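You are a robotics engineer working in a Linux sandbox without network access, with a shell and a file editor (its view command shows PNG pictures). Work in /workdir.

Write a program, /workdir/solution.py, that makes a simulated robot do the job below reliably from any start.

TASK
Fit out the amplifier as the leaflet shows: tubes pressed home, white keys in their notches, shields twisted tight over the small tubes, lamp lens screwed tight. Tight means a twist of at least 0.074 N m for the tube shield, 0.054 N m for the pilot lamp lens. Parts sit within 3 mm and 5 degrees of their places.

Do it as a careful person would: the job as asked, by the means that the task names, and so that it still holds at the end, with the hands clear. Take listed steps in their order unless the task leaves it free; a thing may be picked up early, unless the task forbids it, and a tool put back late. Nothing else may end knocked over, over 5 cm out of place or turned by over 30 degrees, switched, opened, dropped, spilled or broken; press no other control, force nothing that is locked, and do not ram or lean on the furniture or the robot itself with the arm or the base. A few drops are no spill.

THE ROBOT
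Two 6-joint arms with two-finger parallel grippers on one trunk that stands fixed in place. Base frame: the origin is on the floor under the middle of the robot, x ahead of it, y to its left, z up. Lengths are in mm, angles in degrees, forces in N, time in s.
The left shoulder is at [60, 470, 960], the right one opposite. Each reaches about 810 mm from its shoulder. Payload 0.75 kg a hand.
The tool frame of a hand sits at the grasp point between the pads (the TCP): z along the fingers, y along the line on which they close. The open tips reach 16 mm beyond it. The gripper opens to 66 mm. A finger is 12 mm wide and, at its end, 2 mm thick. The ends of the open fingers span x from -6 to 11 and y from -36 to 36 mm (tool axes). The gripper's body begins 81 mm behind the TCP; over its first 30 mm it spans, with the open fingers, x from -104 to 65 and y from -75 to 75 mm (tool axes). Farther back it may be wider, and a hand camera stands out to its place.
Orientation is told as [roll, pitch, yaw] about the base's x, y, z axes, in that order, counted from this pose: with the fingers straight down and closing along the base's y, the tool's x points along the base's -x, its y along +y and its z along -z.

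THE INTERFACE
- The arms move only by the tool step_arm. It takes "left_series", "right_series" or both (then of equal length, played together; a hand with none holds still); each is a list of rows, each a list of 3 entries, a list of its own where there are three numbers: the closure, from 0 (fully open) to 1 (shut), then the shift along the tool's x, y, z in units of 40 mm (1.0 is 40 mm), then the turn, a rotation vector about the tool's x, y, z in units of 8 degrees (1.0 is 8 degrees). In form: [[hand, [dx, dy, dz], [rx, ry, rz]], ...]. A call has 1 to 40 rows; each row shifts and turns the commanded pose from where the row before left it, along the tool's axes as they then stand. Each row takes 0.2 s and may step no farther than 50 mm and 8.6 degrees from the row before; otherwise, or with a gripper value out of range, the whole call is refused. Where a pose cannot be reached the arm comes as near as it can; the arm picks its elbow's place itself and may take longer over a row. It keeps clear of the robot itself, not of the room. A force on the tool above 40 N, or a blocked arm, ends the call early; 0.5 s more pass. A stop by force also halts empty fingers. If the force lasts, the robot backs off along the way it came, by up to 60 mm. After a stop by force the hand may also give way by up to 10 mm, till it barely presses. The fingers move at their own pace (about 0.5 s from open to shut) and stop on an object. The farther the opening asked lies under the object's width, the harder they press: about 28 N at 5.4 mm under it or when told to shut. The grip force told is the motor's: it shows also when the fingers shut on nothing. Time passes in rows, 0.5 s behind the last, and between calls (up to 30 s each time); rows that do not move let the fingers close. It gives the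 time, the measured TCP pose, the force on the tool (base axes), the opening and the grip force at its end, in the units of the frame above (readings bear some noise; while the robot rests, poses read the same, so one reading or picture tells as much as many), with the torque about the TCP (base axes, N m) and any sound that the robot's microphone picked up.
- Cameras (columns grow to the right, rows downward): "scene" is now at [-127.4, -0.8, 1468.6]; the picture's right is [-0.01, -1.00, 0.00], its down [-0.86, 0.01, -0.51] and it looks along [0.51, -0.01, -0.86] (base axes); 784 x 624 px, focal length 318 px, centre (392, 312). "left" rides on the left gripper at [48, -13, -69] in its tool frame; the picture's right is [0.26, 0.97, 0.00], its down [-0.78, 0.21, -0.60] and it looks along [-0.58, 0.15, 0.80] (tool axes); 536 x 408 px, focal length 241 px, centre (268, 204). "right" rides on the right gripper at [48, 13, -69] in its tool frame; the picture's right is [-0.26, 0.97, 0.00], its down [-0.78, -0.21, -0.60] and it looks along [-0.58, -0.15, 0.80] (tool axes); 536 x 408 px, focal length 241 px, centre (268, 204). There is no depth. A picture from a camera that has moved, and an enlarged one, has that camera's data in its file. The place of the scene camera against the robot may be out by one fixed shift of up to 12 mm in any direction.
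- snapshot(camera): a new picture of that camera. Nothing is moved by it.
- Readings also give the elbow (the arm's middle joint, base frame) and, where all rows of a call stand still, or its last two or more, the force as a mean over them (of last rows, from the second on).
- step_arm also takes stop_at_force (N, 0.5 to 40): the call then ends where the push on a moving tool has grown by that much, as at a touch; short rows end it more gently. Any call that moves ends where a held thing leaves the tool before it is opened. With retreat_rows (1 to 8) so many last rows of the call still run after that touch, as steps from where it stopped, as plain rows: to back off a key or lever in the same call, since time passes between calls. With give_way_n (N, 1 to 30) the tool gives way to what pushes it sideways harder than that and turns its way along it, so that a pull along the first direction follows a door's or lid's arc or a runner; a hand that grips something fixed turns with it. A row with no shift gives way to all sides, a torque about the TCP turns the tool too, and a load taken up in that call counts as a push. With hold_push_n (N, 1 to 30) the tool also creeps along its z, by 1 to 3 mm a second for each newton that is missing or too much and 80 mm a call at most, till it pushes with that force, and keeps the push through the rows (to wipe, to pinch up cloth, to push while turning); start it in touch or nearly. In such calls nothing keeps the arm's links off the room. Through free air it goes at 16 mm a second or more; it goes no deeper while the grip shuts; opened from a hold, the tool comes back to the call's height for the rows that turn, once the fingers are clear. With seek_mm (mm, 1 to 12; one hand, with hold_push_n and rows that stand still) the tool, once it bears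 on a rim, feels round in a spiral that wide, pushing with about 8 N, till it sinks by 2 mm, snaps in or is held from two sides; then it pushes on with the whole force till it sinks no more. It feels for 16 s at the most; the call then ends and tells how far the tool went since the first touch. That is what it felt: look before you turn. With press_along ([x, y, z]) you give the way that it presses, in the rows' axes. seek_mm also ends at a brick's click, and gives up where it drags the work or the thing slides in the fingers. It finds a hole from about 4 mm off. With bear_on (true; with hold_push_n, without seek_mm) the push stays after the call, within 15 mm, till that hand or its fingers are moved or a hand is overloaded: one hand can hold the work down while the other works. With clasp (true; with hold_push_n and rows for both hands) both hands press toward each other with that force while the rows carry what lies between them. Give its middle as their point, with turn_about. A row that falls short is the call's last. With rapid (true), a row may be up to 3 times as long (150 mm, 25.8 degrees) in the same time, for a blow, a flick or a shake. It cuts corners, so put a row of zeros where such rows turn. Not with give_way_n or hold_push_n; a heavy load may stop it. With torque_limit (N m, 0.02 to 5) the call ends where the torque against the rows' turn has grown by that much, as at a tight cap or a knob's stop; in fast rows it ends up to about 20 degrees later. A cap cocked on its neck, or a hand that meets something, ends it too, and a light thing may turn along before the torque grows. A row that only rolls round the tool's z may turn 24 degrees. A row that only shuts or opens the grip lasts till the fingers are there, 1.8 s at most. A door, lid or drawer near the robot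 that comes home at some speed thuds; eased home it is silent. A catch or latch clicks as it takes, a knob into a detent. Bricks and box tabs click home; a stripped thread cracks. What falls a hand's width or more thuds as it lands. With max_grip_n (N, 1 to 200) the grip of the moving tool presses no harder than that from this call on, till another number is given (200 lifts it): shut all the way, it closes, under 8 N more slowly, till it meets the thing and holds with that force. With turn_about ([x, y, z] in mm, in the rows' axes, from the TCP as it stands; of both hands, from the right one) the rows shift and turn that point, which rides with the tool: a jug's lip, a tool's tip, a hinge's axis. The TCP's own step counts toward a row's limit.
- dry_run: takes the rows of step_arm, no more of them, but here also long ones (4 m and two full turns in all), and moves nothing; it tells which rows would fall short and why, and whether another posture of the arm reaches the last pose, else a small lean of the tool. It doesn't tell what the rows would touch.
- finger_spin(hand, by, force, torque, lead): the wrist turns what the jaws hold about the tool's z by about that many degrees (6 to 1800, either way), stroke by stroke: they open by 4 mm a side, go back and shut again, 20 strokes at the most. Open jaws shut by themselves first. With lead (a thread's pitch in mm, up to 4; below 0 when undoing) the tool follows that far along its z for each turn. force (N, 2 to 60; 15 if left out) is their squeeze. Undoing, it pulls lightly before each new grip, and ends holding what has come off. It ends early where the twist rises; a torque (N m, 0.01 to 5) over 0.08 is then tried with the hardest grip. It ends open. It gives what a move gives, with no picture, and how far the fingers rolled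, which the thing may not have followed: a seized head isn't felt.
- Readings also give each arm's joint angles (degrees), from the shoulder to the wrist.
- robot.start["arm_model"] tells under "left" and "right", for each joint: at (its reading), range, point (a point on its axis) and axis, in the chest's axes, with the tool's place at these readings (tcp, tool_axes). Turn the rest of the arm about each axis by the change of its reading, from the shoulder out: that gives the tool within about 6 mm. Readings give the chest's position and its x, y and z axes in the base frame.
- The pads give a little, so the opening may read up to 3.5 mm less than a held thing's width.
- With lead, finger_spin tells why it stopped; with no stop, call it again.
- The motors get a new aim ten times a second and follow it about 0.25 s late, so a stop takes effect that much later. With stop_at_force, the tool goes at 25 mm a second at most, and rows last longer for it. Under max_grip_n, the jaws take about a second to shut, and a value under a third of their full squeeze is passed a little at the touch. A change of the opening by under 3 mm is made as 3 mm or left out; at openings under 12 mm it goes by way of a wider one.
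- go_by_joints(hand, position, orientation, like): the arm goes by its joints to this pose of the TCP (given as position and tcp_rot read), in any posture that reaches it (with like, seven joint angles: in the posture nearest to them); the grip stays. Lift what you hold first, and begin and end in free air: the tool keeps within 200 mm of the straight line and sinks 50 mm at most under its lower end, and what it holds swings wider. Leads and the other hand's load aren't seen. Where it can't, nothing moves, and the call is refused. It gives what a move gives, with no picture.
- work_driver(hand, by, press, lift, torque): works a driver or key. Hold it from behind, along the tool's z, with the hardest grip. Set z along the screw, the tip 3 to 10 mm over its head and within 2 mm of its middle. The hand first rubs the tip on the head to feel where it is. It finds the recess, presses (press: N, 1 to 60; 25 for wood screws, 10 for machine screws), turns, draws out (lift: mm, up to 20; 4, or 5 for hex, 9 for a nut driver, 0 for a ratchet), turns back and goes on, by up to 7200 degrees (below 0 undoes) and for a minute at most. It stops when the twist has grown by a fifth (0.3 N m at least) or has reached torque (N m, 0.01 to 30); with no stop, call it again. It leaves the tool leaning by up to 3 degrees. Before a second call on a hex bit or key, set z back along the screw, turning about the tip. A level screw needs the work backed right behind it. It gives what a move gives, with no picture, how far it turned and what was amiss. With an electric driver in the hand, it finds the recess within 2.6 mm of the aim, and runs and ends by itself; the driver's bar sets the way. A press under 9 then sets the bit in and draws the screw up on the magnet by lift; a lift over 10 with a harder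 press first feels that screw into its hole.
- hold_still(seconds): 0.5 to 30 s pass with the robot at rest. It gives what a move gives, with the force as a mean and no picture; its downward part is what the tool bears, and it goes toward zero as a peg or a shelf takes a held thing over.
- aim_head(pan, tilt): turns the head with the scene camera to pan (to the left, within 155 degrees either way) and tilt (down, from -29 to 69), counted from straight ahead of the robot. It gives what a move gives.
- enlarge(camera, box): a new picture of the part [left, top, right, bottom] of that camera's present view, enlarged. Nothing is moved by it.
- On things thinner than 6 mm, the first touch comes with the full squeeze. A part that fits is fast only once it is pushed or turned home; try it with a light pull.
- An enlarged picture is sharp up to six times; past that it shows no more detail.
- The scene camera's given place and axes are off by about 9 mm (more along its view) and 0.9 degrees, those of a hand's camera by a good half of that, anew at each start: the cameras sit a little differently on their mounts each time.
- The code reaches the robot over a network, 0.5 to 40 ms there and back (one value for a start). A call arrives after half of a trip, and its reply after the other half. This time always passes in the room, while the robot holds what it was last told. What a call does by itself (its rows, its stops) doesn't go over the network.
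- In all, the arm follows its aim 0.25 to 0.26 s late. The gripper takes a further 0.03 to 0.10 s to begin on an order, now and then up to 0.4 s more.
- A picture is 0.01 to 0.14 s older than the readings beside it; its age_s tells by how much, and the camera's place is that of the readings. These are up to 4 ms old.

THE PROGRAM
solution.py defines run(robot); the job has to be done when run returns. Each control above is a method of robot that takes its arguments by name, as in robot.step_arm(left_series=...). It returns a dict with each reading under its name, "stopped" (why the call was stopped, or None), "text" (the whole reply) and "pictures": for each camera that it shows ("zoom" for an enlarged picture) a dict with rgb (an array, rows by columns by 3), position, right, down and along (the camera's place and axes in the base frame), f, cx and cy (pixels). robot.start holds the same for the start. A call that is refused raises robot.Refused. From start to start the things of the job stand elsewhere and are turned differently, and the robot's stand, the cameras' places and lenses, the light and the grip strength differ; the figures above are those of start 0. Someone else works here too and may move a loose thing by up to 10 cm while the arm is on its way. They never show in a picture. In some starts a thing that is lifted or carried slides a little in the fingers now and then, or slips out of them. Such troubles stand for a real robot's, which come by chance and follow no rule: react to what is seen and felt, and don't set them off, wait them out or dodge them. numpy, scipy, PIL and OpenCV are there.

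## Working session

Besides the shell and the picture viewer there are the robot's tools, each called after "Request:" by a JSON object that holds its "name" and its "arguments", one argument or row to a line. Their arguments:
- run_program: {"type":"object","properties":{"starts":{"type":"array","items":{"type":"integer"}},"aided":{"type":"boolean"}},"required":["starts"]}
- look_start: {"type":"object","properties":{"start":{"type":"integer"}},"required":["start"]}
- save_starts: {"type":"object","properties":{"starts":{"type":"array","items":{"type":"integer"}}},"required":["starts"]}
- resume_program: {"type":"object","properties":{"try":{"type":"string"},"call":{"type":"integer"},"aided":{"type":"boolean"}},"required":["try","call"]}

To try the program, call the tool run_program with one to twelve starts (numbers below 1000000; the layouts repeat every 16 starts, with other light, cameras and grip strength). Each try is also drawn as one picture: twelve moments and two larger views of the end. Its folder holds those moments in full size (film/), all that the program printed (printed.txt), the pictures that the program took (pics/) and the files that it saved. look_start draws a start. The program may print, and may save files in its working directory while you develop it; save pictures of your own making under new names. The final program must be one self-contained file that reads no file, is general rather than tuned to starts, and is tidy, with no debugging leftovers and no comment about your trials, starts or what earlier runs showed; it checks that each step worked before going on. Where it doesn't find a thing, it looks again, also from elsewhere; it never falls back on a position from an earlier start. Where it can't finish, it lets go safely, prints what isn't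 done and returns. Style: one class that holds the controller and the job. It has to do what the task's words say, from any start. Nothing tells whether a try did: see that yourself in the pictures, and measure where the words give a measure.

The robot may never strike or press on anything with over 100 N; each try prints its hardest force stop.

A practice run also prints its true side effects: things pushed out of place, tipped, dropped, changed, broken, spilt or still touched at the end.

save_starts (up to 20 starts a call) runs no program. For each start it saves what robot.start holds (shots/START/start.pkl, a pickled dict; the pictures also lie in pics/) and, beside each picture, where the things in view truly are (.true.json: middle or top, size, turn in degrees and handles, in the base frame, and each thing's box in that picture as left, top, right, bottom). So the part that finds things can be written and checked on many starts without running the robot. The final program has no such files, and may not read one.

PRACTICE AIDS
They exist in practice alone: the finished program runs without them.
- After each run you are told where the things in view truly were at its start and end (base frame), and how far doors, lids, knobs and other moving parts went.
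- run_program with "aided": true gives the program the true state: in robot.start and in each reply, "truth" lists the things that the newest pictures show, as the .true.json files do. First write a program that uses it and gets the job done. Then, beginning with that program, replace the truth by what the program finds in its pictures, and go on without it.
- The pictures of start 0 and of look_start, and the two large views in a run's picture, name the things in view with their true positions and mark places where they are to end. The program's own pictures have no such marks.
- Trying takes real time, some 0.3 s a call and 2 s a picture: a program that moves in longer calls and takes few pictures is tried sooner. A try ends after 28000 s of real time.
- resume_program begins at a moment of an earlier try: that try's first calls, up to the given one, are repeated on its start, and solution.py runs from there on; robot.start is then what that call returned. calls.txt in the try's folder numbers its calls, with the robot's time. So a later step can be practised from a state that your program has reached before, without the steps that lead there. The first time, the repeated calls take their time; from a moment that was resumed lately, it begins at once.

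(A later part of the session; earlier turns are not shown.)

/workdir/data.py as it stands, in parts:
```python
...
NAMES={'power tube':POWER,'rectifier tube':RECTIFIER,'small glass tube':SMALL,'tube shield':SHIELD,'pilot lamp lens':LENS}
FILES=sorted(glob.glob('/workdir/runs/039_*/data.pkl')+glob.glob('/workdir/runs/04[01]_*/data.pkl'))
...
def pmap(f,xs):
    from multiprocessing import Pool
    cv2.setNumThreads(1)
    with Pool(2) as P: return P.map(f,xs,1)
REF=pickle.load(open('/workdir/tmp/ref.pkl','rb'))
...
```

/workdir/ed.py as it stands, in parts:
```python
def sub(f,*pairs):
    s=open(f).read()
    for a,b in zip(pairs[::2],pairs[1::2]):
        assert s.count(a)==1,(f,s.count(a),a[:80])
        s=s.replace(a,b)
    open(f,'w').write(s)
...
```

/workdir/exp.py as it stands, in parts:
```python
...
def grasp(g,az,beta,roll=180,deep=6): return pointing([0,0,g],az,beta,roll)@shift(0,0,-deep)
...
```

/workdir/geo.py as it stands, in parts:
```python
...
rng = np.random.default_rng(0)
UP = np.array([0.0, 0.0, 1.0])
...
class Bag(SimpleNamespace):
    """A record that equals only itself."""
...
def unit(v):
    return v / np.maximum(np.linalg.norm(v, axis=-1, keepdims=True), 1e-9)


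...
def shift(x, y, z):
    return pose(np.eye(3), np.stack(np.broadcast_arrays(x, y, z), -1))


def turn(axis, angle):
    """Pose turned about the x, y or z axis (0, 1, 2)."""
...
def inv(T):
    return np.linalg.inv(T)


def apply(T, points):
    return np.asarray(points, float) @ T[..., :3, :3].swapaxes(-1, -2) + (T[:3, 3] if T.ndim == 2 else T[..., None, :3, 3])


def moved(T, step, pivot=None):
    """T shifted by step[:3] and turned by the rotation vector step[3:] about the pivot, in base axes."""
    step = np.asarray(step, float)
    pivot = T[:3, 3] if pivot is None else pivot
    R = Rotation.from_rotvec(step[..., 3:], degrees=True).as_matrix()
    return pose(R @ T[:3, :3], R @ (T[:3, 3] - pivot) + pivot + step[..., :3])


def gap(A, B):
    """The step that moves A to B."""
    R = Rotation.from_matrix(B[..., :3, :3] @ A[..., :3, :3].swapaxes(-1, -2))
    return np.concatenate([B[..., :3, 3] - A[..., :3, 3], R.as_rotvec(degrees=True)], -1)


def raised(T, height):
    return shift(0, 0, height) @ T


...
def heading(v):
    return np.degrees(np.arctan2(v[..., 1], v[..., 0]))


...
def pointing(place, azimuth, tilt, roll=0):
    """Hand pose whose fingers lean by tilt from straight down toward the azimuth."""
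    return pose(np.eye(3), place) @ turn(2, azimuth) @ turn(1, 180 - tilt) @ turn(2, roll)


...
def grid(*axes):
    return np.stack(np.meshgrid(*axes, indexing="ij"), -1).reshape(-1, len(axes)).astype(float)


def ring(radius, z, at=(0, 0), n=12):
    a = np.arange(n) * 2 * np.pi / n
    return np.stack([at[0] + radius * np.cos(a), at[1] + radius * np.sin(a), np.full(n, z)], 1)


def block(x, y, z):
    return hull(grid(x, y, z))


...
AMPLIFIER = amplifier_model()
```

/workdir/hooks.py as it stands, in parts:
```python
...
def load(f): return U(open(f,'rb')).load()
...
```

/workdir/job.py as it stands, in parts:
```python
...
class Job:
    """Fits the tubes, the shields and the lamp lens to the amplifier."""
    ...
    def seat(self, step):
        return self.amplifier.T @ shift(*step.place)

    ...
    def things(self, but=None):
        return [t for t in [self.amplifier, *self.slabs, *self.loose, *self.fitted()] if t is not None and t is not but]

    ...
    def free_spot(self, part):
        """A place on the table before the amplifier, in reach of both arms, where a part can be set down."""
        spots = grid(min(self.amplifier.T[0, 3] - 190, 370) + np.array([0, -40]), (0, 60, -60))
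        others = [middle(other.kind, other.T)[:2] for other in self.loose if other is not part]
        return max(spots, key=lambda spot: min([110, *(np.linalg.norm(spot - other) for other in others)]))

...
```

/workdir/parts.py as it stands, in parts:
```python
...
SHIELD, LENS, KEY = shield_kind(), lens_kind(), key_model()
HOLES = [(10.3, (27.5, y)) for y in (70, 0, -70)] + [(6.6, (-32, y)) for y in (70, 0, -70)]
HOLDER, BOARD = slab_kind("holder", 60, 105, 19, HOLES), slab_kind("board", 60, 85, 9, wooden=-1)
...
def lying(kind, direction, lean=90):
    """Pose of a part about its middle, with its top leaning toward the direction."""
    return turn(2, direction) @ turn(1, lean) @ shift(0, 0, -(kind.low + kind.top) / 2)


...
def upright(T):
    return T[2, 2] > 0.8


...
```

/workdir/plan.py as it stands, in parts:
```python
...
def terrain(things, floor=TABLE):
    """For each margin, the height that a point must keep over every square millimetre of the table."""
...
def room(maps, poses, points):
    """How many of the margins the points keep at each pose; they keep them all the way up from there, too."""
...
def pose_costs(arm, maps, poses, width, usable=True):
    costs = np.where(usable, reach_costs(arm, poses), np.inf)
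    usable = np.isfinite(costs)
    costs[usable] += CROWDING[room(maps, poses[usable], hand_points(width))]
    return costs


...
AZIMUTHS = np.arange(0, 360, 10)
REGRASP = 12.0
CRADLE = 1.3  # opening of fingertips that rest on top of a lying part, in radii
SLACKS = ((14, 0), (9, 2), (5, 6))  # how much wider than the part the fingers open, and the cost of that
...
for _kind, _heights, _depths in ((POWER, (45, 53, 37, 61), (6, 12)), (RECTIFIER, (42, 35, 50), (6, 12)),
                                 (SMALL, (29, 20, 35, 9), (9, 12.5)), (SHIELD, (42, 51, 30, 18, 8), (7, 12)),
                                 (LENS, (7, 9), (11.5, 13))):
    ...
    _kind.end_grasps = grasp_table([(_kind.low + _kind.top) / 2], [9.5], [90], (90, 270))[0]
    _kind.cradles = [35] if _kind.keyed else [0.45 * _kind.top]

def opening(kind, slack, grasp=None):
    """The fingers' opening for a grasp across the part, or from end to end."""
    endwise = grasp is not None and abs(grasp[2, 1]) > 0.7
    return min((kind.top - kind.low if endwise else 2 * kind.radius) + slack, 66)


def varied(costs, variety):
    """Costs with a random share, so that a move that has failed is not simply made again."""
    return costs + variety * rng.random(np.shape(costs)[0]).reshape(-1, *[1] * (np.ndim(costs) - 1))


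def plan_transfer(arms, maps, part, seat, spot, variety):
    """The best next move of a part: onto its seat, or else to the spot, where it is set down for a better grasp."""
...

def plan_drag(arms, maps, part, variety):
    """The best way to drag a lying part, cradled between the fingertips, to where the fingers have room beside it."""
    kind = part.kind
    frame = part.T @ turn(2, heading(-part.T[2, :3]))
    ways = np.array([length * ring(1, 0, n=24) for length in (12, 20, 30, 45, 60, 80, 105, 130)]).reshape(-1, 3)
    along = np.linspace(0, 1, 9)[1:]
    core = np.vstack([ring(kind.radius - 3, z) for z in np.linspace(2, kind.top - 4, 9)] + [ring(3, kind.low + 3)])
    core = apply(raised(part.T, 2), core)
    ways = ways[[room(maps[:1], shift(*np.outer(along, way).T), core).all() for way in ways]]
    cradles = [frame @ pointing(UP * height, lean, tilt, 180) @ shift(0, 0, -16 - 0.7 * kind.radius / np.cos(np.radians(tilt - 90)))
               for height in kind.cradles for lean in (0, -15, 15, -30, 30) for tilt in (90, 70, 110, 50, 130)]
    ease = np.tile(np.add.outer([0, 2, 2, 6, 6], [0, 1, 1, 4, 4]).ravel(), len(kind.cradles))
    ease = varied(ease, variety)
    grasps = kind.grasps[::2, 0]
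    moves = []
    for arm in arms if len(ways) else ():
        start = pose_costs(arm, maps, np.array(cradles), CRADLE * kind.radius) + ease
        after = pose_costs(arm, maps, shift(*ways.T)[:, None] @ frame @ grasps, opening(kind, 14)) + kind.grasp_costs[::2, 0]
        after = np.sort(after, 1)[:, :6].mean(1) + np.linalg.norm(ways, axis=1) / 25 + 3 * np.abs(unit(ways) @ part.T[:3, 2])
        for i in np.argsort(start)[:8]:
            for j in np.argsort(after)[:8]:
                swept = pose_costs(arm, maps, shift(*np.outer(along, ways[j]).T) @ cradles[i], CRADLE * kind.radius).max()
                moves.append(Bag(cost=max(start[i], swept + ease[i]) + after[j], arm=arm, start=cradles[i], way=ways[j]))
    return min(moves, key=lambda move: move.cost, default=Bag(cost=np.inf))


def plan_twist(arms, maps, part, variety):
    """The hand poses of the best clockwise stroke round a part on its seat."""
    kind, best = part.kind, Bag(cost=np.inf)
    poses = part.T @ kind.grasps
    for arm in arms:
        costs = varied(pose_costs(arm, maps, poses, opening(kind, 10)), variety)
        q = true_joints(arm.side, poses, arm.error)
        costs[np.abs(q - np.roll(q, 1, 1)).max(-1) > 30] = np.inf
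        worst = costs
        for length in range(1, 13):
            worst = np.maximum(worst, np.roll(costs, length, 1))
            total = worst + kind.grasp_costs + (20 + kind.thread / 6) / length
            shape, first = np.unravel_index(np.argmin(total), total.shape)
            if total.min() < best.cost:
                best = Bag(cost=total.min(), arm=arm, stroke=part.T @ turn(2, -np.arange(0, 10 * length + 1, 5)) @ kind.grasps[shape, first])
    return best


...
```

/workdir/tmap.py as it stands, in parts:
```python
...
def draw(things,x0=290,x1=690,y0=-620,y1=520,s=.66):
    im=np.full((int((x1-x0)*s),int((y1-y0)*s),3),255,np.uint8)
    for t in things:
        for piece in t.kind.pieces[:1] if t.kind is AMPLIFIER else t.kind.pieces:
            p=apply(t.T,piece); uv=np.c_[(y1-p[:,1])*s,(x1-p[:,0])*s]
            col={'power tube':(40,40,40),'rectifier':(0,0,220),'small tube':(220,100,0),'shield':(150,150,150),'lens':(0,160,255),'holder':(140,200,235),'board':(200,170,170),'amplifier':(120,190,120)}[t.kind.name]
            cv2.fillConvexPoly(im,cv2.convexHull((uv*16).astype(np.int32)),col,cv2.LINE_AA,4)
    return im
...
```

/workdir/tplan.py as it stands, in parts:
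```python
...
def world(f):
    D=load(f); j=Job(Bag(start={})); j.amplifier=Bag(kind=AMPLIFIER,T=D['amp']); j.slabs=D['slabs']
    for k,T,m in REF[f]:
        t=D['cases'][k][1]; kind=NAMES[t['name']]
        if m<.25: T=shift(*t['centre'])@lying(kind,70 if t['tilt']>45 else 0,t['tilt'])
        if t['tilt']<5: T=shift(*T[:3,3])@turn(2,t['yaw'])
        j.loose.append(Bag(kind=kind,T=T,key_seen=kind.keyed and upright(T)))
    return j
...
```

```bash
cd /workdir; sed -n 381,730p job.py
```

```text
                break
            best = max(guesses, key=lambda g: merit(view, g.kind.rough, g.T))
            if not self.inspect(middle(best.kind, best.T)):
                blanks.append(middle(best.kind, best.T))

    def search(self):
        """Finds the missing parts where they last were, else from the head, else from the hands; gives up the rest."""
        hints, blanks = self.hints[::-1], []
        self.hints = []
        for place in 2 * hints:
            if self.missing() and not any(place is blank for blank in blanks) and not self.inspect(place):
                blanks.append(place)
        table = grid(np.arange(240, self.amplifier.T[0, 3] + 110, 3), np.arange(-660, 660, 3))
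        deck = apply(self.amplifier.T, grid(np.arange(-78, 80, 3), np.arange(-159, 160, 3), [0]))[:, :2]
        if self.missing():
            self.comb(self.survey(), table, TABLE, 24, blanks)
        targets = [*grid((320, 470, 620), range(-540, 541, 180), [TABLE]), *apply(self.amplifier.T, grid([-20], (-80, 80), [0])),
                   *(slab.T[:3, 3] + offset for slab in self.slabs for offset in grid((-70, 70), (-80, 80), [0]))]
        while self.missing() and targets:
            home = hints[0] if hints else self.slabs[not self.missing(TUBES)].T[:3, 3]
            target = targets.pop(np.argmin(np.linalg.norm(targets - home, axis=1)))
            floor = self.floor(target)
            view = self.close_view(np.r_[target[:2], floor], zoom=1, distance=130)
            if view is not None:
                self.comb(view, deck if floor > TABLE else table[np.abs(table - target[:2]).max(1) < 125], floor, 6, blanks)
        self.lost += self.missing()

    def follow_part(self, arm, part, spread):
        """Checks from the hand that the part is still there, and corrects its place."""
        centre = middle(part.kind, part.T)
        view = self.look(arm, centre, 1.5, part)
        found = fit([view], part.kind, part.T, steps(part.T, (spread, spread, 0.5), 0.7), centre, (0, 1, 2, 3))
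        if found.count > 60:
            if found.match < 0.2:
                self.forget(part)
                raise Trouble(f"the {part.kind.name} is no longer where it was")
            part.T = found.T

    def see_hold(self, arm, view):
        """Measures how the part sits in the fingers: about as before, unless it has clearly slid."""
        H, part, T = self.hand(arm), arm.part, self.held(arm)
        fits = []
        for size in (0.45, 4, 4):
            spread = np.zeros((6, 5))
            spread[:3, :3], spread[3:, 3], spread[3:, 4] = H[:3, :3] * [size, 0.4, size], H[:3, 1] * size, np.cross(H[:3, 1], T[:3, 2])
            fits.append(fit([view], part.kind, T, spread, H[:3, 3]).T)
        merits = [merit(view, part.kind, P) for P in fits]
        T = fits[np.argmax([max(merits[0] + 10, 1.3 * merits[0]), *merits[1:]])]
        if part.key_seen:
            key = fit([view], KEY, T, steps(T, 0.2, 0, 3), levels=(1, 2, 3, 3), samples=48)
            T = key.T if key.match > 0.3 and key.count > 15 else T
        arm.grasp = inv(T) @ H

    def align(self, arm, target):
        """Measures the part in the hand, and the hand over the amplifier, in one picture."""
        view = self.look(arm, target, 1.2, arm.part)
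        view.blocked = placed(self.hand(arm), finger_solids(self.width(arm)))
        self.see_hold(arm, view)
        view.blocked += [solid for part in self.fitted() for solid in placed(part.T, part.kind.solids)]
        view.blocked += placed(self.held(arm), arm.part.kind.solids)
        self.take_bearings(arm, view)

    def height_on_seat(self, step):
        """Looks how far the step's part stands above its seat; gives it up if it is not there."""
        part = step.part
        view = self.close_view(middle(part.kind, part.T), but=part, zoom=1.3)
        if view is None:
            raise Trouble(f"the {step.name} is out of the cameras' reach")
        arm = view.arm
        fingers = placed(self.hand(arm), finger_solids(66))
        view.blocked = fingers + [solid for other in self.fitted() for solid in placed(other.T, other.kind.solids)]
        self.take_bearings(arm, view)
        view.blocked = fingers + [solid for other in self.fitted() if other is not part and other.kind.top > 50 for solid in placed(other.T, other.kind.solids)]
        found = max((fit([view], part.kind, raised(part.T, z), steps(part.T, (0.5, 0.5, 2), 1)) for z in (0, 4, 8)), key=lambda f: f.score)
        if found.match < 0.2:
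            self.take_back(step)
            self.forget(part)
            raise Trouble(f"the {step.name} is not on its seat")
        return gap(part.T, found.T)[2]

    # ------------------------------------------------------------ handling

    def approach(self, arm, part, grasp, above):
        """Brings the hand over a loose part, watching it on the way; tells the hand's pose for that grasp."""
        self.hover(arm, part.T @ grasp)
        self.follow_part(arm, part, 3)
        self.glide(arm, raised(part.T @ grasp, above))
        self.follow_part(arm, part, 1.5)
        return part.T @ grasp

    def take(self, part, move):
        arm = move.arm
        self.set_fingers(arm, opening(part.kind, move.slack, move.grasp))
        self.descend(arm, self.approach(arm, part, move.grasp, 24))
        self.set_fingers(arm, 0)
        if not -6 < self.width(arm) - opening(part.kind, 0, move.grasp) < 4:
            self.forget(part)
            raise Trouble(f"the fingers missed the {part.kind.name}")
        grasp = inv(part.T) @ self.hand(arm)
        across = apply(inv(grasp), [0, 0, move.grasp[2, 3]])[1]
        arm.part, arm.grasp = part, grasp @ shift(0, across, 0)
        self.rise(arm)

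    def free_spot(self, part):
        """A place on the table before the amplifier, in reach of both arms, where a part can be set down."""
        spots = grid(min(self.amplifier.T[0, 3] - 190, 370) + np.array([0, -40]), (0, 60, -60))
        others = [middle(other.kind, other.T)[:2] for other in self.loose if other is not part]
        return max(spots, key=lambda spot: min([110, *(np.linalg.norm(spot - other) for other in others)]))

    def set_down(self, arm, goal):
        part = arm.part
        self.hover(arm, goal @ arm.grasp)
        self.see_hold(arm, self.look(arm, but=part))
        T = goal @ arm.grasp
        self.glide(arm, raised(T, 8))
        self.lower(arm, raised(T, -1.5))
        self.release(arm, 14)
        self.forget(part)
        self.rise(arm)

    def drag(self, part, move):
        arm = move.arm
        self.set_fingers(arm, CRADLE * part.kind.radius)
        T = self.approach(arm, part, inv(part.T) @ move.start, 14)
        self.settle(arm, raised(T, 8), 1.0)
        self.follow(arm, raised(T, np.array([5, 2, 0, -1])), push=4)
        ways = np.linspace(0 * move.way, move.way, int(np.linalg.norm(move.way) / 4) + 2)[1:]
        self.follow(arm, shift(*ways.T) @ self.hand(arm), push=6)
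        part.T = shift(*move.way) @ part.T
        self.forget(part)
        self.rise(arm)

    def height(self, arm, step):
        return gap(self.seat(step), self.held(arm))[2]

    def press(self, arm, step):
        """Pushes the gripped tube harder and harder until it snaps home."""
        for push in (15, 22, 29):
            if not step.fast:
                self.follow(arm, [raised(self.hand(arm), -1)], push=push)
        self.glide(arm, self.hand(arm), free=False)

    def enter_tube(self, arm, step, T, attempt):
        """Lowers the pins into the socket; a key that lands beside its notch is turned to and fro."""
        self.glide(arm, T, 3, free=False)
        self.follow(arm, [raised(self.hand(arm), -1)], push=8)
        if attempt and not step.fast and self.height(arm, step) > step.kind.entry - 3.5:
            self.seek(arm)
        seat = self.seat(step)
        for angle in (3, 3, -9, -3, 15, -18) if step.kind.keyed else ():
            if not step.fast and 2.5 < self.height(arm, step) < 7.5:
                turns = seat @ turn(2, np.linspace(0, angle, abs(angle) // 2 + 2)[1:]) @ inv(seat)
                self.follow(arm, raised(turns @ self.hand(arm), -1), push=6)
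        if not step.fast and self.height(arm, step) > 3:
            return False
        self.press(arm, step)
        return True

    def enter_shield(self, arm, step, T, attempt):
        """Lowers the shield over its tube, and lets it fall the last bit."""
        self.glide(arm, raised(T, 11), 4, free=False, stop_at_force=20)
        return self.height(arm, step) < 17

    def enter_lens(self, arm, step, T, attempt):
        self.glide(arm, raised(T, 8), 3, free=False)
        self.seek(arm)
        return self.height(arm, step) < 5

    def jog(self, arm, T):
        """Nudges a shield from side to side between loose fingers, so that it drops over its socket."""
        self.set_fingers(arm, opening(SHIELD, 3.5))
        for side in (0, 3, -3, 3.5, -3.5, 0):
            self.glide(arm, raised(T, 4) @ shift(0, side, 0), 3, free=False)

    def insert(self, arm, step, goal):
        """Puts the held part on the step's seat; the goal is its pose in the amplifier's frame."""
        part, entry = arm.part, step.kind.entry
        enter = {SHIELD: self.enter_shield, LENS: self.enter_lens}.get(step.kind, self.enter_tube)

        def over(height):
            return raised(self.amplifier.T @ goal @ arm.grasp, height)

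        for attempt in range(3):
            self.hover(arm, over(max(entry - 40, 0)))
            self.align(arm, self.seat(step)[:3, 3])
            self.glide(arm, over(entry + 7))
            self.align(arm, self.seat(step)[:3, 3])
            self.settle(arm, over(entry + 3), 0.7, inv(arm.grasp)[:3, 3])
            if enter(arm, step, over(0), attempt):
                break
            self.rise(arm, 40)
        else:
            raise Trouble(f"the {step.name} does not go onto its seat")
        self.loose.remove(part)
        step.part, arm.part, part.T = part, None, self.amplifier.T @ goal
        if step.kind is SHIELD:
            self.jog(arm, over(0))
        self.set_fingers(arm, opening(step.kind, 9))
        self.rise(arm)

    def take_back(self, step):
        self.loose.append(step.part)
        step.part, step.fast = None, False

    def advance(self, step):
        """Makes the best next move toward getting a part onto the step's seat."""
        self.search()
        options = []
        for part in self.loose:
            if part.kind is step.kind:
                maps = terrain(self.things(part))
                options.append((plan_transfer(self.arms, maps, part, self.seat(step), self.free_spot(part), self.variety), part, maps))
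        if not options:
            raise Trouble(f"no {step.kind.name} is in sight")
        move, part, maps = min(options, key=lambda option: option[0].cost)
        if not upright(part.T) and move.first > 12:
            drag = plan_drag(self.arms, maps, part, self.variety)
            if drag.cost < move.first + 12:
                return self.drag(part, drag)
        if not np.isfinite(move.cost):
            raise Trouble(f"there is no way to grasp the {step.kind.name}")
        self.take(part, move)
        if move.final:
            self.insert(move.arm, step, inv(self.amplifier.T) @ move.goal)
        else:
            self.set_down(move.arm, move.goal)

    def surround(self, arm, kind, T):
        """Brings the open fingers round a part on its seat."""
        self.set_fingers(arm, opening(kind, 10))
        self.hover(arm, T)
        self.glide(arm, raised(T, 24))
        self.descend(arm, T)

    def tighten(self, step, arm, stroke):
        """Twists stroke by stroke until the torque ends one and then, with a fresh grip, holds up the next at once."""
        part, stops = step.part, 0
        for _ in range(int((step.kind.thread + 180) / (5 * len(stroke) - 10)) + 4):
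            self.set_fingers(arm, 0, 18)
            if abs(self.width(arm) - opening(step.kind, -1)) > 4:
                raise Trouble(f"the fingers missed the {step.name}")
            start = self.hand(arm)
            stopped = self.follow(arm, stroke[1:], free=False, torque_limit=TWIST)
            gained = -gap(start, self.hand(arm))[5]
            part.turned += gained
            stops = 0 if "torque" not in str(stopped) else stops + 1 if gained < 15 else 1
            self.set_fingers(arm, opening(step.kind, 10))
            if stops >= (2 if part.turned > 0.95 * step.kind.thread else 4):
                step.fast = True
                return
            if stopped:
                self.rise(arm)
                self.surround(arm, step.kind, stroke[0])
            else:
                self.follow(arm, stroke[::-1], free=False)
                self.settle(arm, stroke[0], 1.8)
        raise Trouble(f"the {step.name} does not get tight")

    def fasten(self, step):
        """Makes the part on the step's seat fast: a tube is pressed home, a shield or the lens twisted tight."""
        height = self.height_on_seat(step)
        if height > (5.5 if step.kind is LENS else 12 if step.kind is SHIELD else 3):
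            step.part.T = raised(step.part.T, height)
            self.take_back(step)
            raise Trouble(f"the {step.name} does not sit on its seat")
        move = plan_twist(self.arms, terrain(self.things(step.part)), step.part, self.variety)
        if not np.isfinite(move.cost):
            raise Trouble(f"there is no way to grasp the {step.name}")
        arm, stroke = move.arm, raised(move.stroke, 1.5 * (step.kind is LENS))
        self.surround(arm, step.kind, stroke[0])
        if step.kind in TUBES:
            self.set_fingers(arm, 0)
            self.press(arm, step)
        elif height > 4 and step.kind is SHIELD:
            self.jog(arm, stroke[0])
        else:
            self.tighten(step, arm, stroke)
        self.set_fingers(arm, opening(step.kind, 10))
        self.rise(arm)

    # ------------------------------------------------------------ the whole job

    def recover(self):
        """Frees the hands: a held part is set down on the table."""
        for arm in self.arms:
            if arm.aim is not None and not arm.parked:
                if not arm.part:
                    self.set_fingers(arm, self.width(arm) + 8)
                if self.hand(arm)[2, 3] < TABLE + 170:
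                    self.rise(arm)
                if arm.part:
                    self.set_down(arm, plan_rest(arm, terrain(self.things(arm.part)), self.free_spot(arm.part)))

    def attempt(self, move, *arguments):
        """Makes a move; after trouble it gets the robot ready for another one. Tells whether the move worked."""
        for worked in (True, False, False, False):
            try:
                move(*arguments) if worked else self.recover()
                return worked
            except (Trouble, self.robot.Refused) as trouble:
                print("Trouble:", trouble)
        return False

    def prepare(self):
        self.survey()
        for arm in self.arms:
            if len(arm.sights) < 4:
                self.calibrate(arm)

    def ready(self, step):
        """A step needs a part, and a shield waits for its tube."""
        if step.kind in self.lost and not step.part and all(part.kind is not step.kind for part in self.loose):
            return False
        return all(other.fast for other in self.steps if other.kind in TUBES and other is not step and other.place[:2] == step.place[:2])

    def work(self, step):
        setbacks = 0
        for moves in range(14):
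            if (step.part and step.fast) or not self.ready(step):
                break
            self.variety = 3 * setbacks + max(moves - 4, 0)
            if not self.attempt(self.fasten if step.part else self.advance, step):
                setbacks += 1
                self.attempt(self.survey)

    def review(self, step):
        if self.height_on_seat(step) > 2.5:
            step.fast = False

    def run(self):
        if any(self.attempt(self.prepare) for _ in range(3)):
            for _ in range(3):
                self.lost = []
                for step in self.steps:
                    self.work(step)
                for step in self.steps:
                    if step.part and step.kind is not SMALL:
                        self.attempt(self.review, step)
                if all(step.part and step.fast for step in self.steps):
                    break
        for arm in self.arms:
            self.attempt(self.park, arm)
        undone = [step.name for step in self.steps if not (step.part and step.fast)]
        print("Not done: " + ", ".join(undone) if undone else "The amplifier is fitted out.")


def run(robot):
    Job(robot).run()
```

View /workdir/start0/pics/000_scene.png

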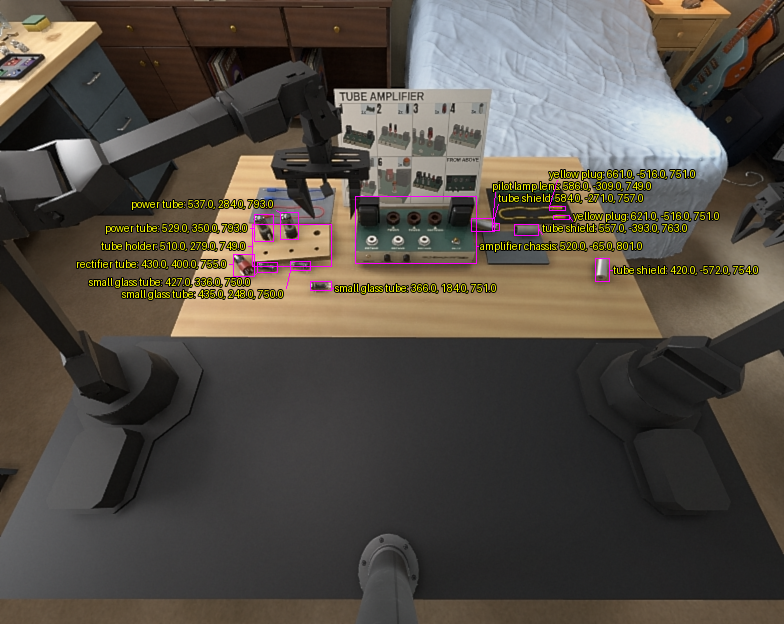

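```bash
cd /workdir; cat tplan.py; cat lg.sh; cat ed.py; cat data.py | head -60; ls runs | tail -5; df -h /workdir | tail -1; free -m
```

```text
from data import *
def world(f):
    D=load(f); j=Job(Bag(start={})); j.amplifier=Bag(kind=AMPLIFIER,T=D['amp']); j.slabs=D['slabs']
    for k,T,m in REF[f]:
        t=D['cases'][k][1]; kind=NAMES[t['name']]
        if m<.25: T=shift(*t['centre'])@lying(kind,70 if t['tilt']>45 else 0,t['tilt'])
        if t['tilt']<5: T=shift(*T[:3,3])@turn(2,t['yaw'])
        j.loose.append(Bag(kind=kind,T=T,key_seen=kind.keyed and upright(T)))
    return j
def work(f):
    j=world(f); s=f'{int(f[-11:-9])%16:2d}:'
    for step in j.steps:
        s+=' '+step.kind.name[:2]
        for n in range(5):
            o=[]
            for part in j.loose:
                if part.kind is step.kind:
                    maps=terrain(j.things(part)); o.append((plan_transfer(j.arms,maps,part,j.seat(step),j.free_spot(part),0),part,maps))
            m,part,maps=min(o,key=lambda o:o[0].cost)
            if not upright(part.T) and m.first>12:
                d=plan_drag(j.arms,maps,part,0); s+=f'(D{d.cost:.0f})'
                if d.cost<m.first+12 and not(part.kind is SMALL and m.first<40): s+=f'drag{d.way[:2].round()}/{m.first:.0f}'; part.T=shift(*d.way)@part.T; continue
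            if not np.isfinite(m.cost): s+=f'NONE{part.T[:2,3].round()}'; j.loose.remove(part); break
            s+=f"{'E' if abs(m.grasp[2,1])>.7 else ''}{m.first:.0f}"+('' if m.slack==14 else f'w{m.slack}')+(f'/{m.cost:.0f}' if m.final else '^' if upright(m.goal) else '_')
            part.T=m.goal; part.key_seen=part.kind.keyed and upright(m.goal)
            if m.final: j.loose.remove(part); step.part=part; break
        if step.part and step.kind.thread: w=plan_twist(j.arms,terrain(j.things(step.part)),step.part,0); s+=f't{w.cost:.0f}'
    print(s,flush=True)
if __name__=='__main__': pmap(work,[f for f in FILES if len(sys.argv)<2 or str(int(f[-11:-9])%16) in sys.argv])
#!/bin/bash
# usage: lg.sh run from to  (brief log) ; V=1 for all lines
f=runs/$1/printed.txt
if [ -z "$V" ]; then flt='STATE\|  follow\|  hold\|  learn\|  took\|\]    p\|  stroke\|survey amp\|recover\|torque grew\|heard: snap\|^$'; else flt='STATE\|^$\|torque grew'; fi
grep -v "$flt" $f | awk -v a=${2:-0} -v b=${3:-99999} '{ if (match($0,/^\[[0-9]+\]/)) n=substr($0,2,RLENGTH-2)+0; if (n>=a && n<=b) print }' | sed 's/| true-est/|/; s/  */ /g; s/\[ /[/g' | cut -c1-${W:-140}
def sub(f,*pairs):
    s=open(f).read()
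    for a,b in zip(pairs[::2],pairs[1::2]):
        assert s.count(a)==1,(f,s.count(a),a[:80])
        s=s.replace(a,b)
    open(f,'w').write(s)
def block(f,start,end,new):
    s=open(f).read(); assert s.count(start)==1,(s.count(start),start)
    i=s.index(start); j=s.index(end,i+1) if end else len(s)
    open(f,'w').write(s[:i]+new+s[j:])
from hooks import *
import glob
NAMES={'power tube':POWER,'rectifier tube':RECTIFIER,'small glass tube':SMALL,'tube shield':SHIELD,'pilot lamp lens':LENS}
FILES=sorted(glob.glob('/workdir/runs/039_*/data.pkl')+glob.glob('/workdir/runs/04[01]_*/data.pkl'))
def unpack(d):
    d=dict(d,rgb=cv2.imdecode(d['rgb'],1))
    if d['rgb'].shape[1]>3000:
        k=.66; d.update(rgb=cv2.resize(d['rgb'],None,fx=k,fy=k,interpolation=cv2.INTER_AREA),f=d['f']*k,cx=d['cx']*k,cy=d['cy']*k)
    return cooked(d)
def pmap(f,xs):
    from multiprocessing import Pool
    cv2.setNumThreads(1)
    with Pool(2) as P: return P.map(f,xs,1)
REF=pickle.load(open('/workdir/tmp/ref.pkl','rb'))
def crop(v,c,mm,n=160,im=None):
    if im is None: im=(255*(np.asarray(v.rgb)[...,::-1]/255.)**.75).astype(np.uint8)
    u=pixels(v,np.array(c,float)); r=int(v.f/np.linalg.norm(v.eye[:3,3]-c)*mm)
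    return cv2.resize(cv2.getRectSubPix(im,(2*r,2*r),tuple(map(float,u))),(n,n),interpolation=cv2.INTER_AREA)
def sheet(ims,cols,f='/workdir/tmp/m.png'):
    ims=list(ims)+[ims[0]*0]*(-len(ims)%cols); cv2.imwrite(f,np.vstack([np.hstack(ims[i:i+cols]) for i in range(0,len(ims),cols)]))
040_start43
040_start44
040_start45
040_start46
040_start47
/dev/vda        252G  4.0G   78G   5% /
               total        used        free      shared  buff/cache   available
Mem:            3984         279        3773          13         111        3705
Swap:              0           0           0
```

```bash
cd /workdir; cat tmap.py; ./py tmap.py 1 3 4 5 6 7 11 13 2>&1 | tail; ls -la tmp/m.png
```

```text
from tplan import *
def draw(things,x0=290,x1=690,y0=-620,y1=520,s=.66):
    im=np.full((int((x1-x0)*s),int((y1-y0)*s),3),255,np.uint8)
    for t in things:
        for piece in t.kind.pieces[:1] if t.kind is AMPLIFIER else t.kind.pieces:
            p=apply(t.T,piece); uv=np.c_[(y1-p[:,1])*s,(x1-p[:,0])*s]
            col={'power tube':(40,40,40),'rectifier':(0,0,220),'small tube':(220,100,0),'shield':(150,150,150),'lens':(0,160,255),'holder':(140,200,235),'board':(200,170,170),'amplifier':(120,190,120)}[t.kind.name]
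            cv2.fillConvexPoly(im,cv2.convexHull((uv*16).astype(np.int32)),col,cv2.LINE_AA,4)
    return im
if __name__=='__main__':
    ims=[]
    for l in [int(a) for a in sys.argv[1:]]:
        A,fixed,parts=load(l); im=draw(fixed+parts); cv2.putText(im,str(l),(5,20),0,.6,(0,0,0),2); cv2.rectangle(im,(0,0),im.shape[1::-1],(0,0,0)); ims.append(im)
    ims+=[ims[0]*0]*(len(ims)%2)
    cv2.imwrite('tmp/m.png',np.vstack([np.hstack(ims[i:i+2]) for i in range(0,len(ims),2)]))
Traceback (most recent call last):
  File "/workdir/tmap.py", line 13, in <module>
    A,fixed,parts=load(l); im=draw(fixed+parts); cv2.putText(im,str(l),(5,20),0,.6,(0,0,0),2); cv2.rectangle(im,(0,0),im.shape[1::-1],(0,0,0)); ims.append(im)
                  ~~~~^^^
  File "/workdir/hooks.py", line 14, in load
    def load(f): return U(open(f,'rb')).load()
                        ~~~~~~~~~~~~~~~~~~~~^^
OSError: [Errno 9] Bad file descriptor
-rw-r--r-- 1 agent agent 2682004 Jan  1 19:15 tmp/m.png
```

```bash
cd /workdir; python3 - <<'E'
from ed import *
sub('tmap.py',"A,fixed,parts=load(l); im=draw(fixed+parts)","j=world([f for f in FILES if int(f[-11:-9])%16==l][0]); im=draw(j.things())")
E
./py tmap.py 1 3 4 5 6 7 10 11 12 13 2>&1 | tail
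```

```text
(no output)
```

View /workdir/tmp/m.png

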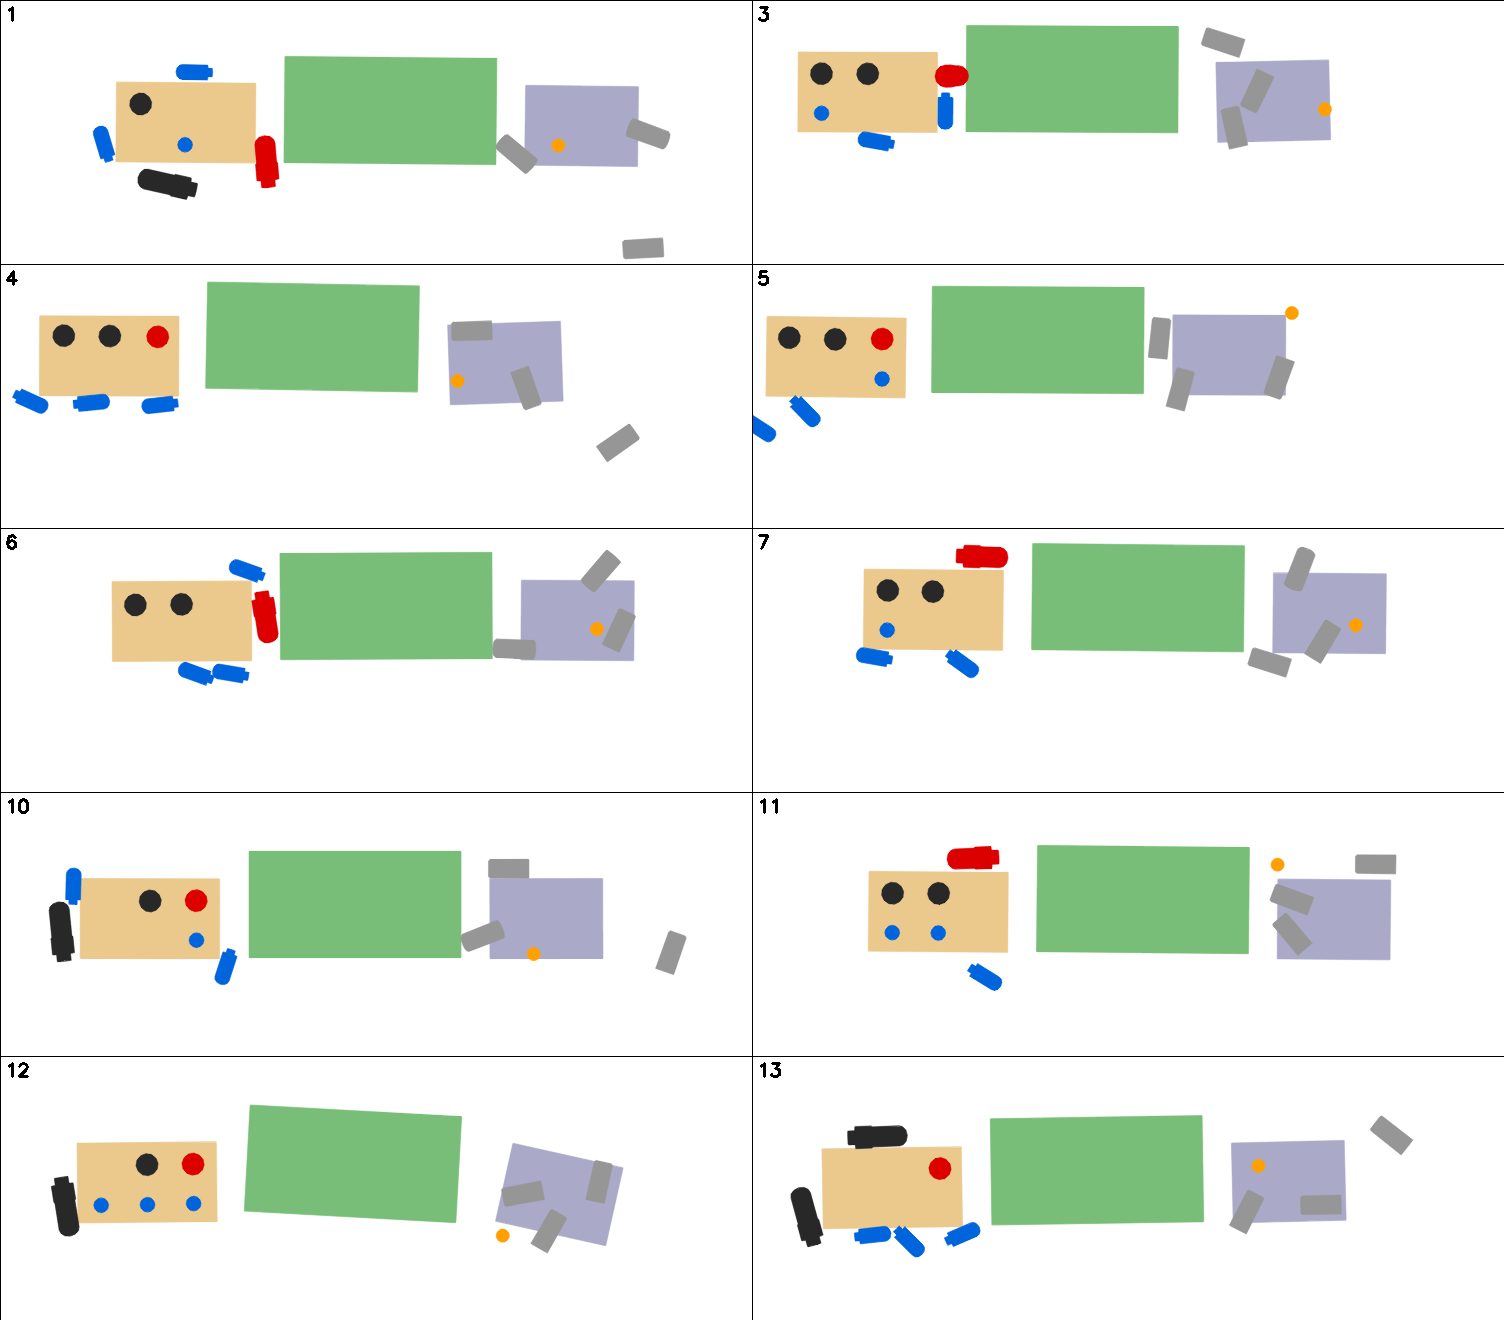

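```bash
cd /workdir; mkdir -p old/c8; cp geo.py parts.py plan.py job.py hooks.py old/c8/; python3 - <<'E'
from ed import *
sub('plan.py',"(SHIELD, (42, 51, 30, 18, 8), (7, 12))","(SHIELD, (42, 51, 30, 18, 8), (7, 12, 14.5))")
block('plan.py','def plan_drag(','def plan_twist(','''def grasping_cost(arms, maps, kind, poses):
    """For each pose of a lying part, turned about its axis so that its x points up: the mean cost of its best few grasps."""
    costs = [pose_costs(arm, maps, poses[:, None] @ kind.grasps[:, 0], opening(kind, 14)) + kind.grasp_costs[:, 0] for arm in arms]
    return np.sort(np.hstack(costs), 1)[:, :4].mean(1)


def plan_drag(arms, maps, part, variety):
    """The best way to drag a lying part, cradled between the fingertips, to where the fingers have room beside it."""
    kind = part.kind
    frame = part.T @ turn(2, heading(-part.T[2, :3]))
    ways = np.array([length * ring(1, 0, n=24) for length in (12, 20, 30, 45, 60, 80, 105, 130)]).reshape(-1, 3)
    along = np.linspace(0, 1, 9)[1:]
    core = np.vstack([ring(kind.radius - 3, z) for z in np.linspace(2, kind.top - 4, 9)] + [ring(3, kind.low + 3)])
    core = apply(raised(part.T, 2), core)
    ways = ways[[room(maps[:1], shift(*np.outer(along, way).T), core).all() for way in ways]]
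    if not len(ways):
        return Bag(cost=np.inf)
    after = grasping_cost(arms, maps, kind, shift(*ways.T) @ frame) + np.linalg.norm(ways, axis=1) / 25
    lean, tilt = grid((0, -15, 15, -30, 30), (90, 70, 110, 50, 130)).T
    cradles = frame @ pointing(UP * kind.cradle, lean, tilt, 180) @ shift(0, 0, -16 - 0.7 * kind.radius / np.sin(np.radians(tilt)))
    ease = varied((lean / 12) ** 2 + ((tilt - 90) / 20) ** 2, variety)
    moves = []
    for arm in arms:
        for i in np.argsort(pose_costs(arm, maps, cradles, CRADLE * kind.radius) + ease)[:8]:
            for j in np.argsort(after)[:8]:
                swept = pose_costs(arm, maps, shift(*np.outer(np.r_[0, along], ways[j]).T) @ cradles[i], CRADLE * kind.radius)
                moves.append(Bag(cost=DRAG + swept.max() + ease[i] + after[j], arm=arm, start=cradles[i], way=ways[j]))
    return min(moves, key=lambda move: move.cost)


def distance(thing, points):
    """How near the points come to the box that is a large thing's body, seen from above."""
    outside = np.abs(apply(inv(thing.T), points)[:, :2]) - thing.kind.pieces[0][-1, :2]
    return np.hypot(*outside.clip(0).T).min()


def plan_slide(arms, maps, part, holder, amplifier, variety):
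    """The best way to slide the holder a little away from a lying part, with the fingertips in one of its holes.

    The maps are those without the holder."""
    outline, moves = apply(part.T, np.vstack(part.kind.pieces)), [Bag(cost=np.inf)]
    after = grasping_cost(arms, maps, part.kind, part.T @ turn(2, [heading(-part.T[2, :3])]))[0]
    azimuth, tilt, roll = grid(range(0, 360, 30), (0, 12, 24), (0, 90, 180, 270)).T
    for _, at in HOLES[:3]:
        pin = apply(holder.T, [*at, HOLDER.top - 7])
        lever = np.cross(UP, pin - holder.T[:3, 3]) / 65
        starts = pointing(pin, azimuth, tilt, roll) @ shift(0, 0, -16)
        for way in ring(22, 0, n=12):
            step = way - lever * (lever @ way) / (1 + lever @ lever)
            slid = Bag(kind=HOLDER, T=moved(holder.T, np.r_[step, UP * np.degrees(lever @ step / 65)]))
            off = np.linalg.norm(gap(holder.home, slid.T) * [1, 1, 1, 2, 2, 2])
            before, then = (distance(amplifier, apply(slab.T, HOLDER.pieces[0])) for slab in (holder, slid))
            clear = distance(slid, outline)
            if off < 36 and then > min(before - 5, 60) and clear > distance(holder, outline) + 8:
                for arm in arms:
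                    costs = np.maximum(*(pose_costs(arm, maps, shift(*k * way) @ starts, 0) for k in (0, 1))) + tilt / 12
                    cost = SLIDE + after + costs.min() + max(25 - clear, 0) / 3 + off / 20 + variety * rng.random()
                    moves.append(Bag(cost=cost, arm=arm, start=starts[np.argmin(costs)], way=way))
    return min(moves, key=lambda move: move.cost)


''')
sub('plan.py',"    _kind.cradles = [35] if _kind.keyed else [0.45 * _kind.top]","    _kind.cradle = 35 if _kind.keyed else 0.45 * _kind.top",
"REGRASP = 12.0\n","REGRASP, SLIDE, DRAG = 12.0, 5.0, 18.0  # costs of an extra move\n")
E
cat > tplan.py <<'E'
from data import *
import data
def world(f):
    D=load(f); j=Job(Bag(start={})); j.amplifier=Bag(kind=AMPLIFIER,T=D['amp']); j.slabs=D['slabs']; j.slabs[0].home=j.slabs[0].T
    for k,T,m in REF[f]:
        t=D['cases'][k][1]; kind=NAMES[t['name']]
        if m<.25: T=shift(*t['centre'])@lying(kind,70 if t['tilt']>45 else 0,t['tilt'])
        if t['tilt']<5: T=shift(*T[:3,3])@turn(2,t['yaw'])
        j.loose.append(Bag(kind=kind,T=T,key_seen=kind.keyed and upright(T)))
    return j
def work(f):
    j=world(f); s=f'{int(f[-11:-9])%16:2d}:'; H=j.slabs[0]
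    for step in j.steps:
        s+=' '+step.kind.name[:2]
        for n in range(5):
            o=[]
            for part in j.loose:
                if part.kind is step.kind:
                    maps=terrain(j.things(part)); o.append((plan_transfer(j.arms,maps,part,j.seat(step),j.free_spot(part),0),part,maps))
            m,part,maps=min(o,key=lambda o:o[0].cost)
            if not np.isfinite(m.cost): m.first=np.inf
            if not upright(part.T) and m.first>10:
                d=plan_drag(j.arms,maps,part,0); v=plan_slide(j.arms,terrain([t for t in j.things(part) if t is not H]),part,H,j.amplifier,0); s+=f'(D{d.cost:.0f}S{v.cost:.0f})'
                if v.cost<min(m.first,d.cost):
                    s+=f'SLIDE{v.way[:2].round()}/{m.first:.0f}'; pin=apply(v.start,[0,0,16]); lever=np.cross(UP,pin-H.T[:3,3])/65; st=v.way-lever*(lever@v.way)/(1+lever@lever)
                    T=moved(H.T,np.r_[st,UP*np.degrees(lever@st/65)])
                    for p in j.loose:
                        if upright(p.T) and distance(H,p.T[None,:3,3])==0: p.T=T@inv(H.T)@p.T
                    H.T=T
                    for p in j.loose:
                        for _ in range(40):
                            if not upright(p.T) and distance(H,apply(p.T,np.vstack(p.kind.pieces)))==0: p.T=shift(*unit(v.way))@p.T
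                    continue
                if d.cost<m.first: s+=f'DRAG{d.way[:2].round()}/{m.first:.0f}'; part.T=shift(*d.way)@part.T; continue
            if not np.isfinite(m.cost): s+=f'NONE{part.T[:2,3].round()}'; j.loose.remove(part); break
            s+=f"{'E' if abs(m.grasp[2,1])>.7 else ''}{m.first:.0f}"+('' if m.slack==14 else f'w{m.slack}')+(f'/{m.cost:.0f}' if m.final else '^' if upright(m.goal) else '_')
            part.T=m.goal; part.key_seen=part.kind.keyed and upright(m.goal)
            if m.final: j.loose.remove(part); step.part=part; break
    print(s.replace('. ',',').replace('.]',']').replace(' ]',']').replace('[ ','[').replace(',  ',',').replace(', ',','),flush=True)
if __name__=='__main__': pmap(work,[f for f in FILES if len(sys.argv)<2 or str(int(f[-11:-9])%16) in sys.argv])
E
time ./py tplan.py
```

```text
 0: po3/5 po0^0/0 re3^0/0 sm2/2 sm(D23S11)SLIDE[19,11]/122/2 sm2/5 sh1/3 sh4/6 sh(D32S24)12_2/5 le10/22
 1: po3/5 po8^0/0 re(D27Sinf)DRAG[-80,0]/inf2^0/0 sm0/0 sm(D23S14)12w9/12 sm(D30S11)SLIDE[-22,0]/inf4/5 sh0/2 sh2/4 sh(D28S16)SLIDE[19,11]/21(D28S17)SLIDE[19,11]/21(D28Sinf)21/23 le2/3
 2: po1/1 po1/3 re3/12 sm0/0 sm(D24Sinf)11w9/11 sm(D37S16)E12_2/2 sh0/4 sh2/4 sh4/5 le5/6
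 3: po1/2 po0/1 re8/16 sm0/0 sm(D29Sinf)E18_2/2 sm(D26S10)SLIDE[22,0]/574/4 sh2^0/2 sh4/9 sh(D36Sinf)16_1/3 le2/3
 5: po0/1 po0/0 re0/3 sm0/0 sm2/2 sm2/2 sh2^0/2 sh6_2/3 sh(D34Sinf)31w5_1/3 le5/7
 6: po3/6 po0^0/0 re(D28Sinf)DRAG[-105,0]/inf2^0/1 sm(D24S10)SLIDE[22,0]/164/4 sm4/4 sm(DinfSinf)NONE[629,128] sh2/4 sh2/3 sh8/10 le2/2
 7: po4/7 po0^0/0 re(DinfSinf)NONE[648,199] sm0/0 sm4/5 sm(D26S10)SLIDE[22,0]/124/8 sh2/5 sh6/7 sh(D33Sinf)20/23 le2/2
 4: po1/2 po0/1 re3/7 sm10/10 sm(D25S9)SLIDE[19,11]/122/2 sm7/7 sh0^0/2 sh6/11 sh7/10 le2/2
 8: po0^4/16 po0^0/3 re0^0/3 sm0/0 sm0/3 sm(D25S15)13w9^0/0 sh4/10 sh4/6 sh1/3 le5/6
 9: po1/1 po1/2 re2/9 sm0/0 sm2/2 sm(D23S9)SLIDE[22,0]/102/2 sh2/5 sh3/4 sh10/13 le2/2
10: po0/1 po7w9^0/0 re2/10 sm0/0 sm4/4 sm(D32Sinf)E14_2/2 sh1/4 sh(D27S17)10/13 sh(D25Sinf)12/13 le2/3
11: po3/3 po2/10 re(D27S9)SLIDE[-22,0]/inf3^0/0 sm0/0 sm0/0 sm6/7 sh7/9 sh8/10 sh5/7 le4/5
12: po1/1 po(D22Sinf)DRAG[-21,21]/262^0/0 re2/8 sm0/0 sm0/0 sm0/0 sh3/6 sh4/5 sh2/4 le4/5
13: po7^0/0 po(D24S11)SLIDE[-22,0]/inf4^0/0 re2/6 sm2/2 sm(DinfS13)SLIDE[19,11]/275/5 sm9w9/11 sh0/4 sh1/2 sh3/4 le2/2
14: po1/3 po(D20Sinf)DRAG[-15,26]/230^0/0 re0^0/0 sm0/0 sm0/0 sm(D22S9)SLIDE[22,0]/133/4 sh1/2 sh1/2 sh4/6 le2/3
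15: po1/1 po0^0/1 re(DinfSinf)23w9_1^0/5 sm4/4 sm5/5 sm(D27Sinf)E15_2/2 sh2^0/1 sh2/5 sh4/7 le4/5
real	2m15.166s
user	4m12.325s
sys	0m7.723s
```

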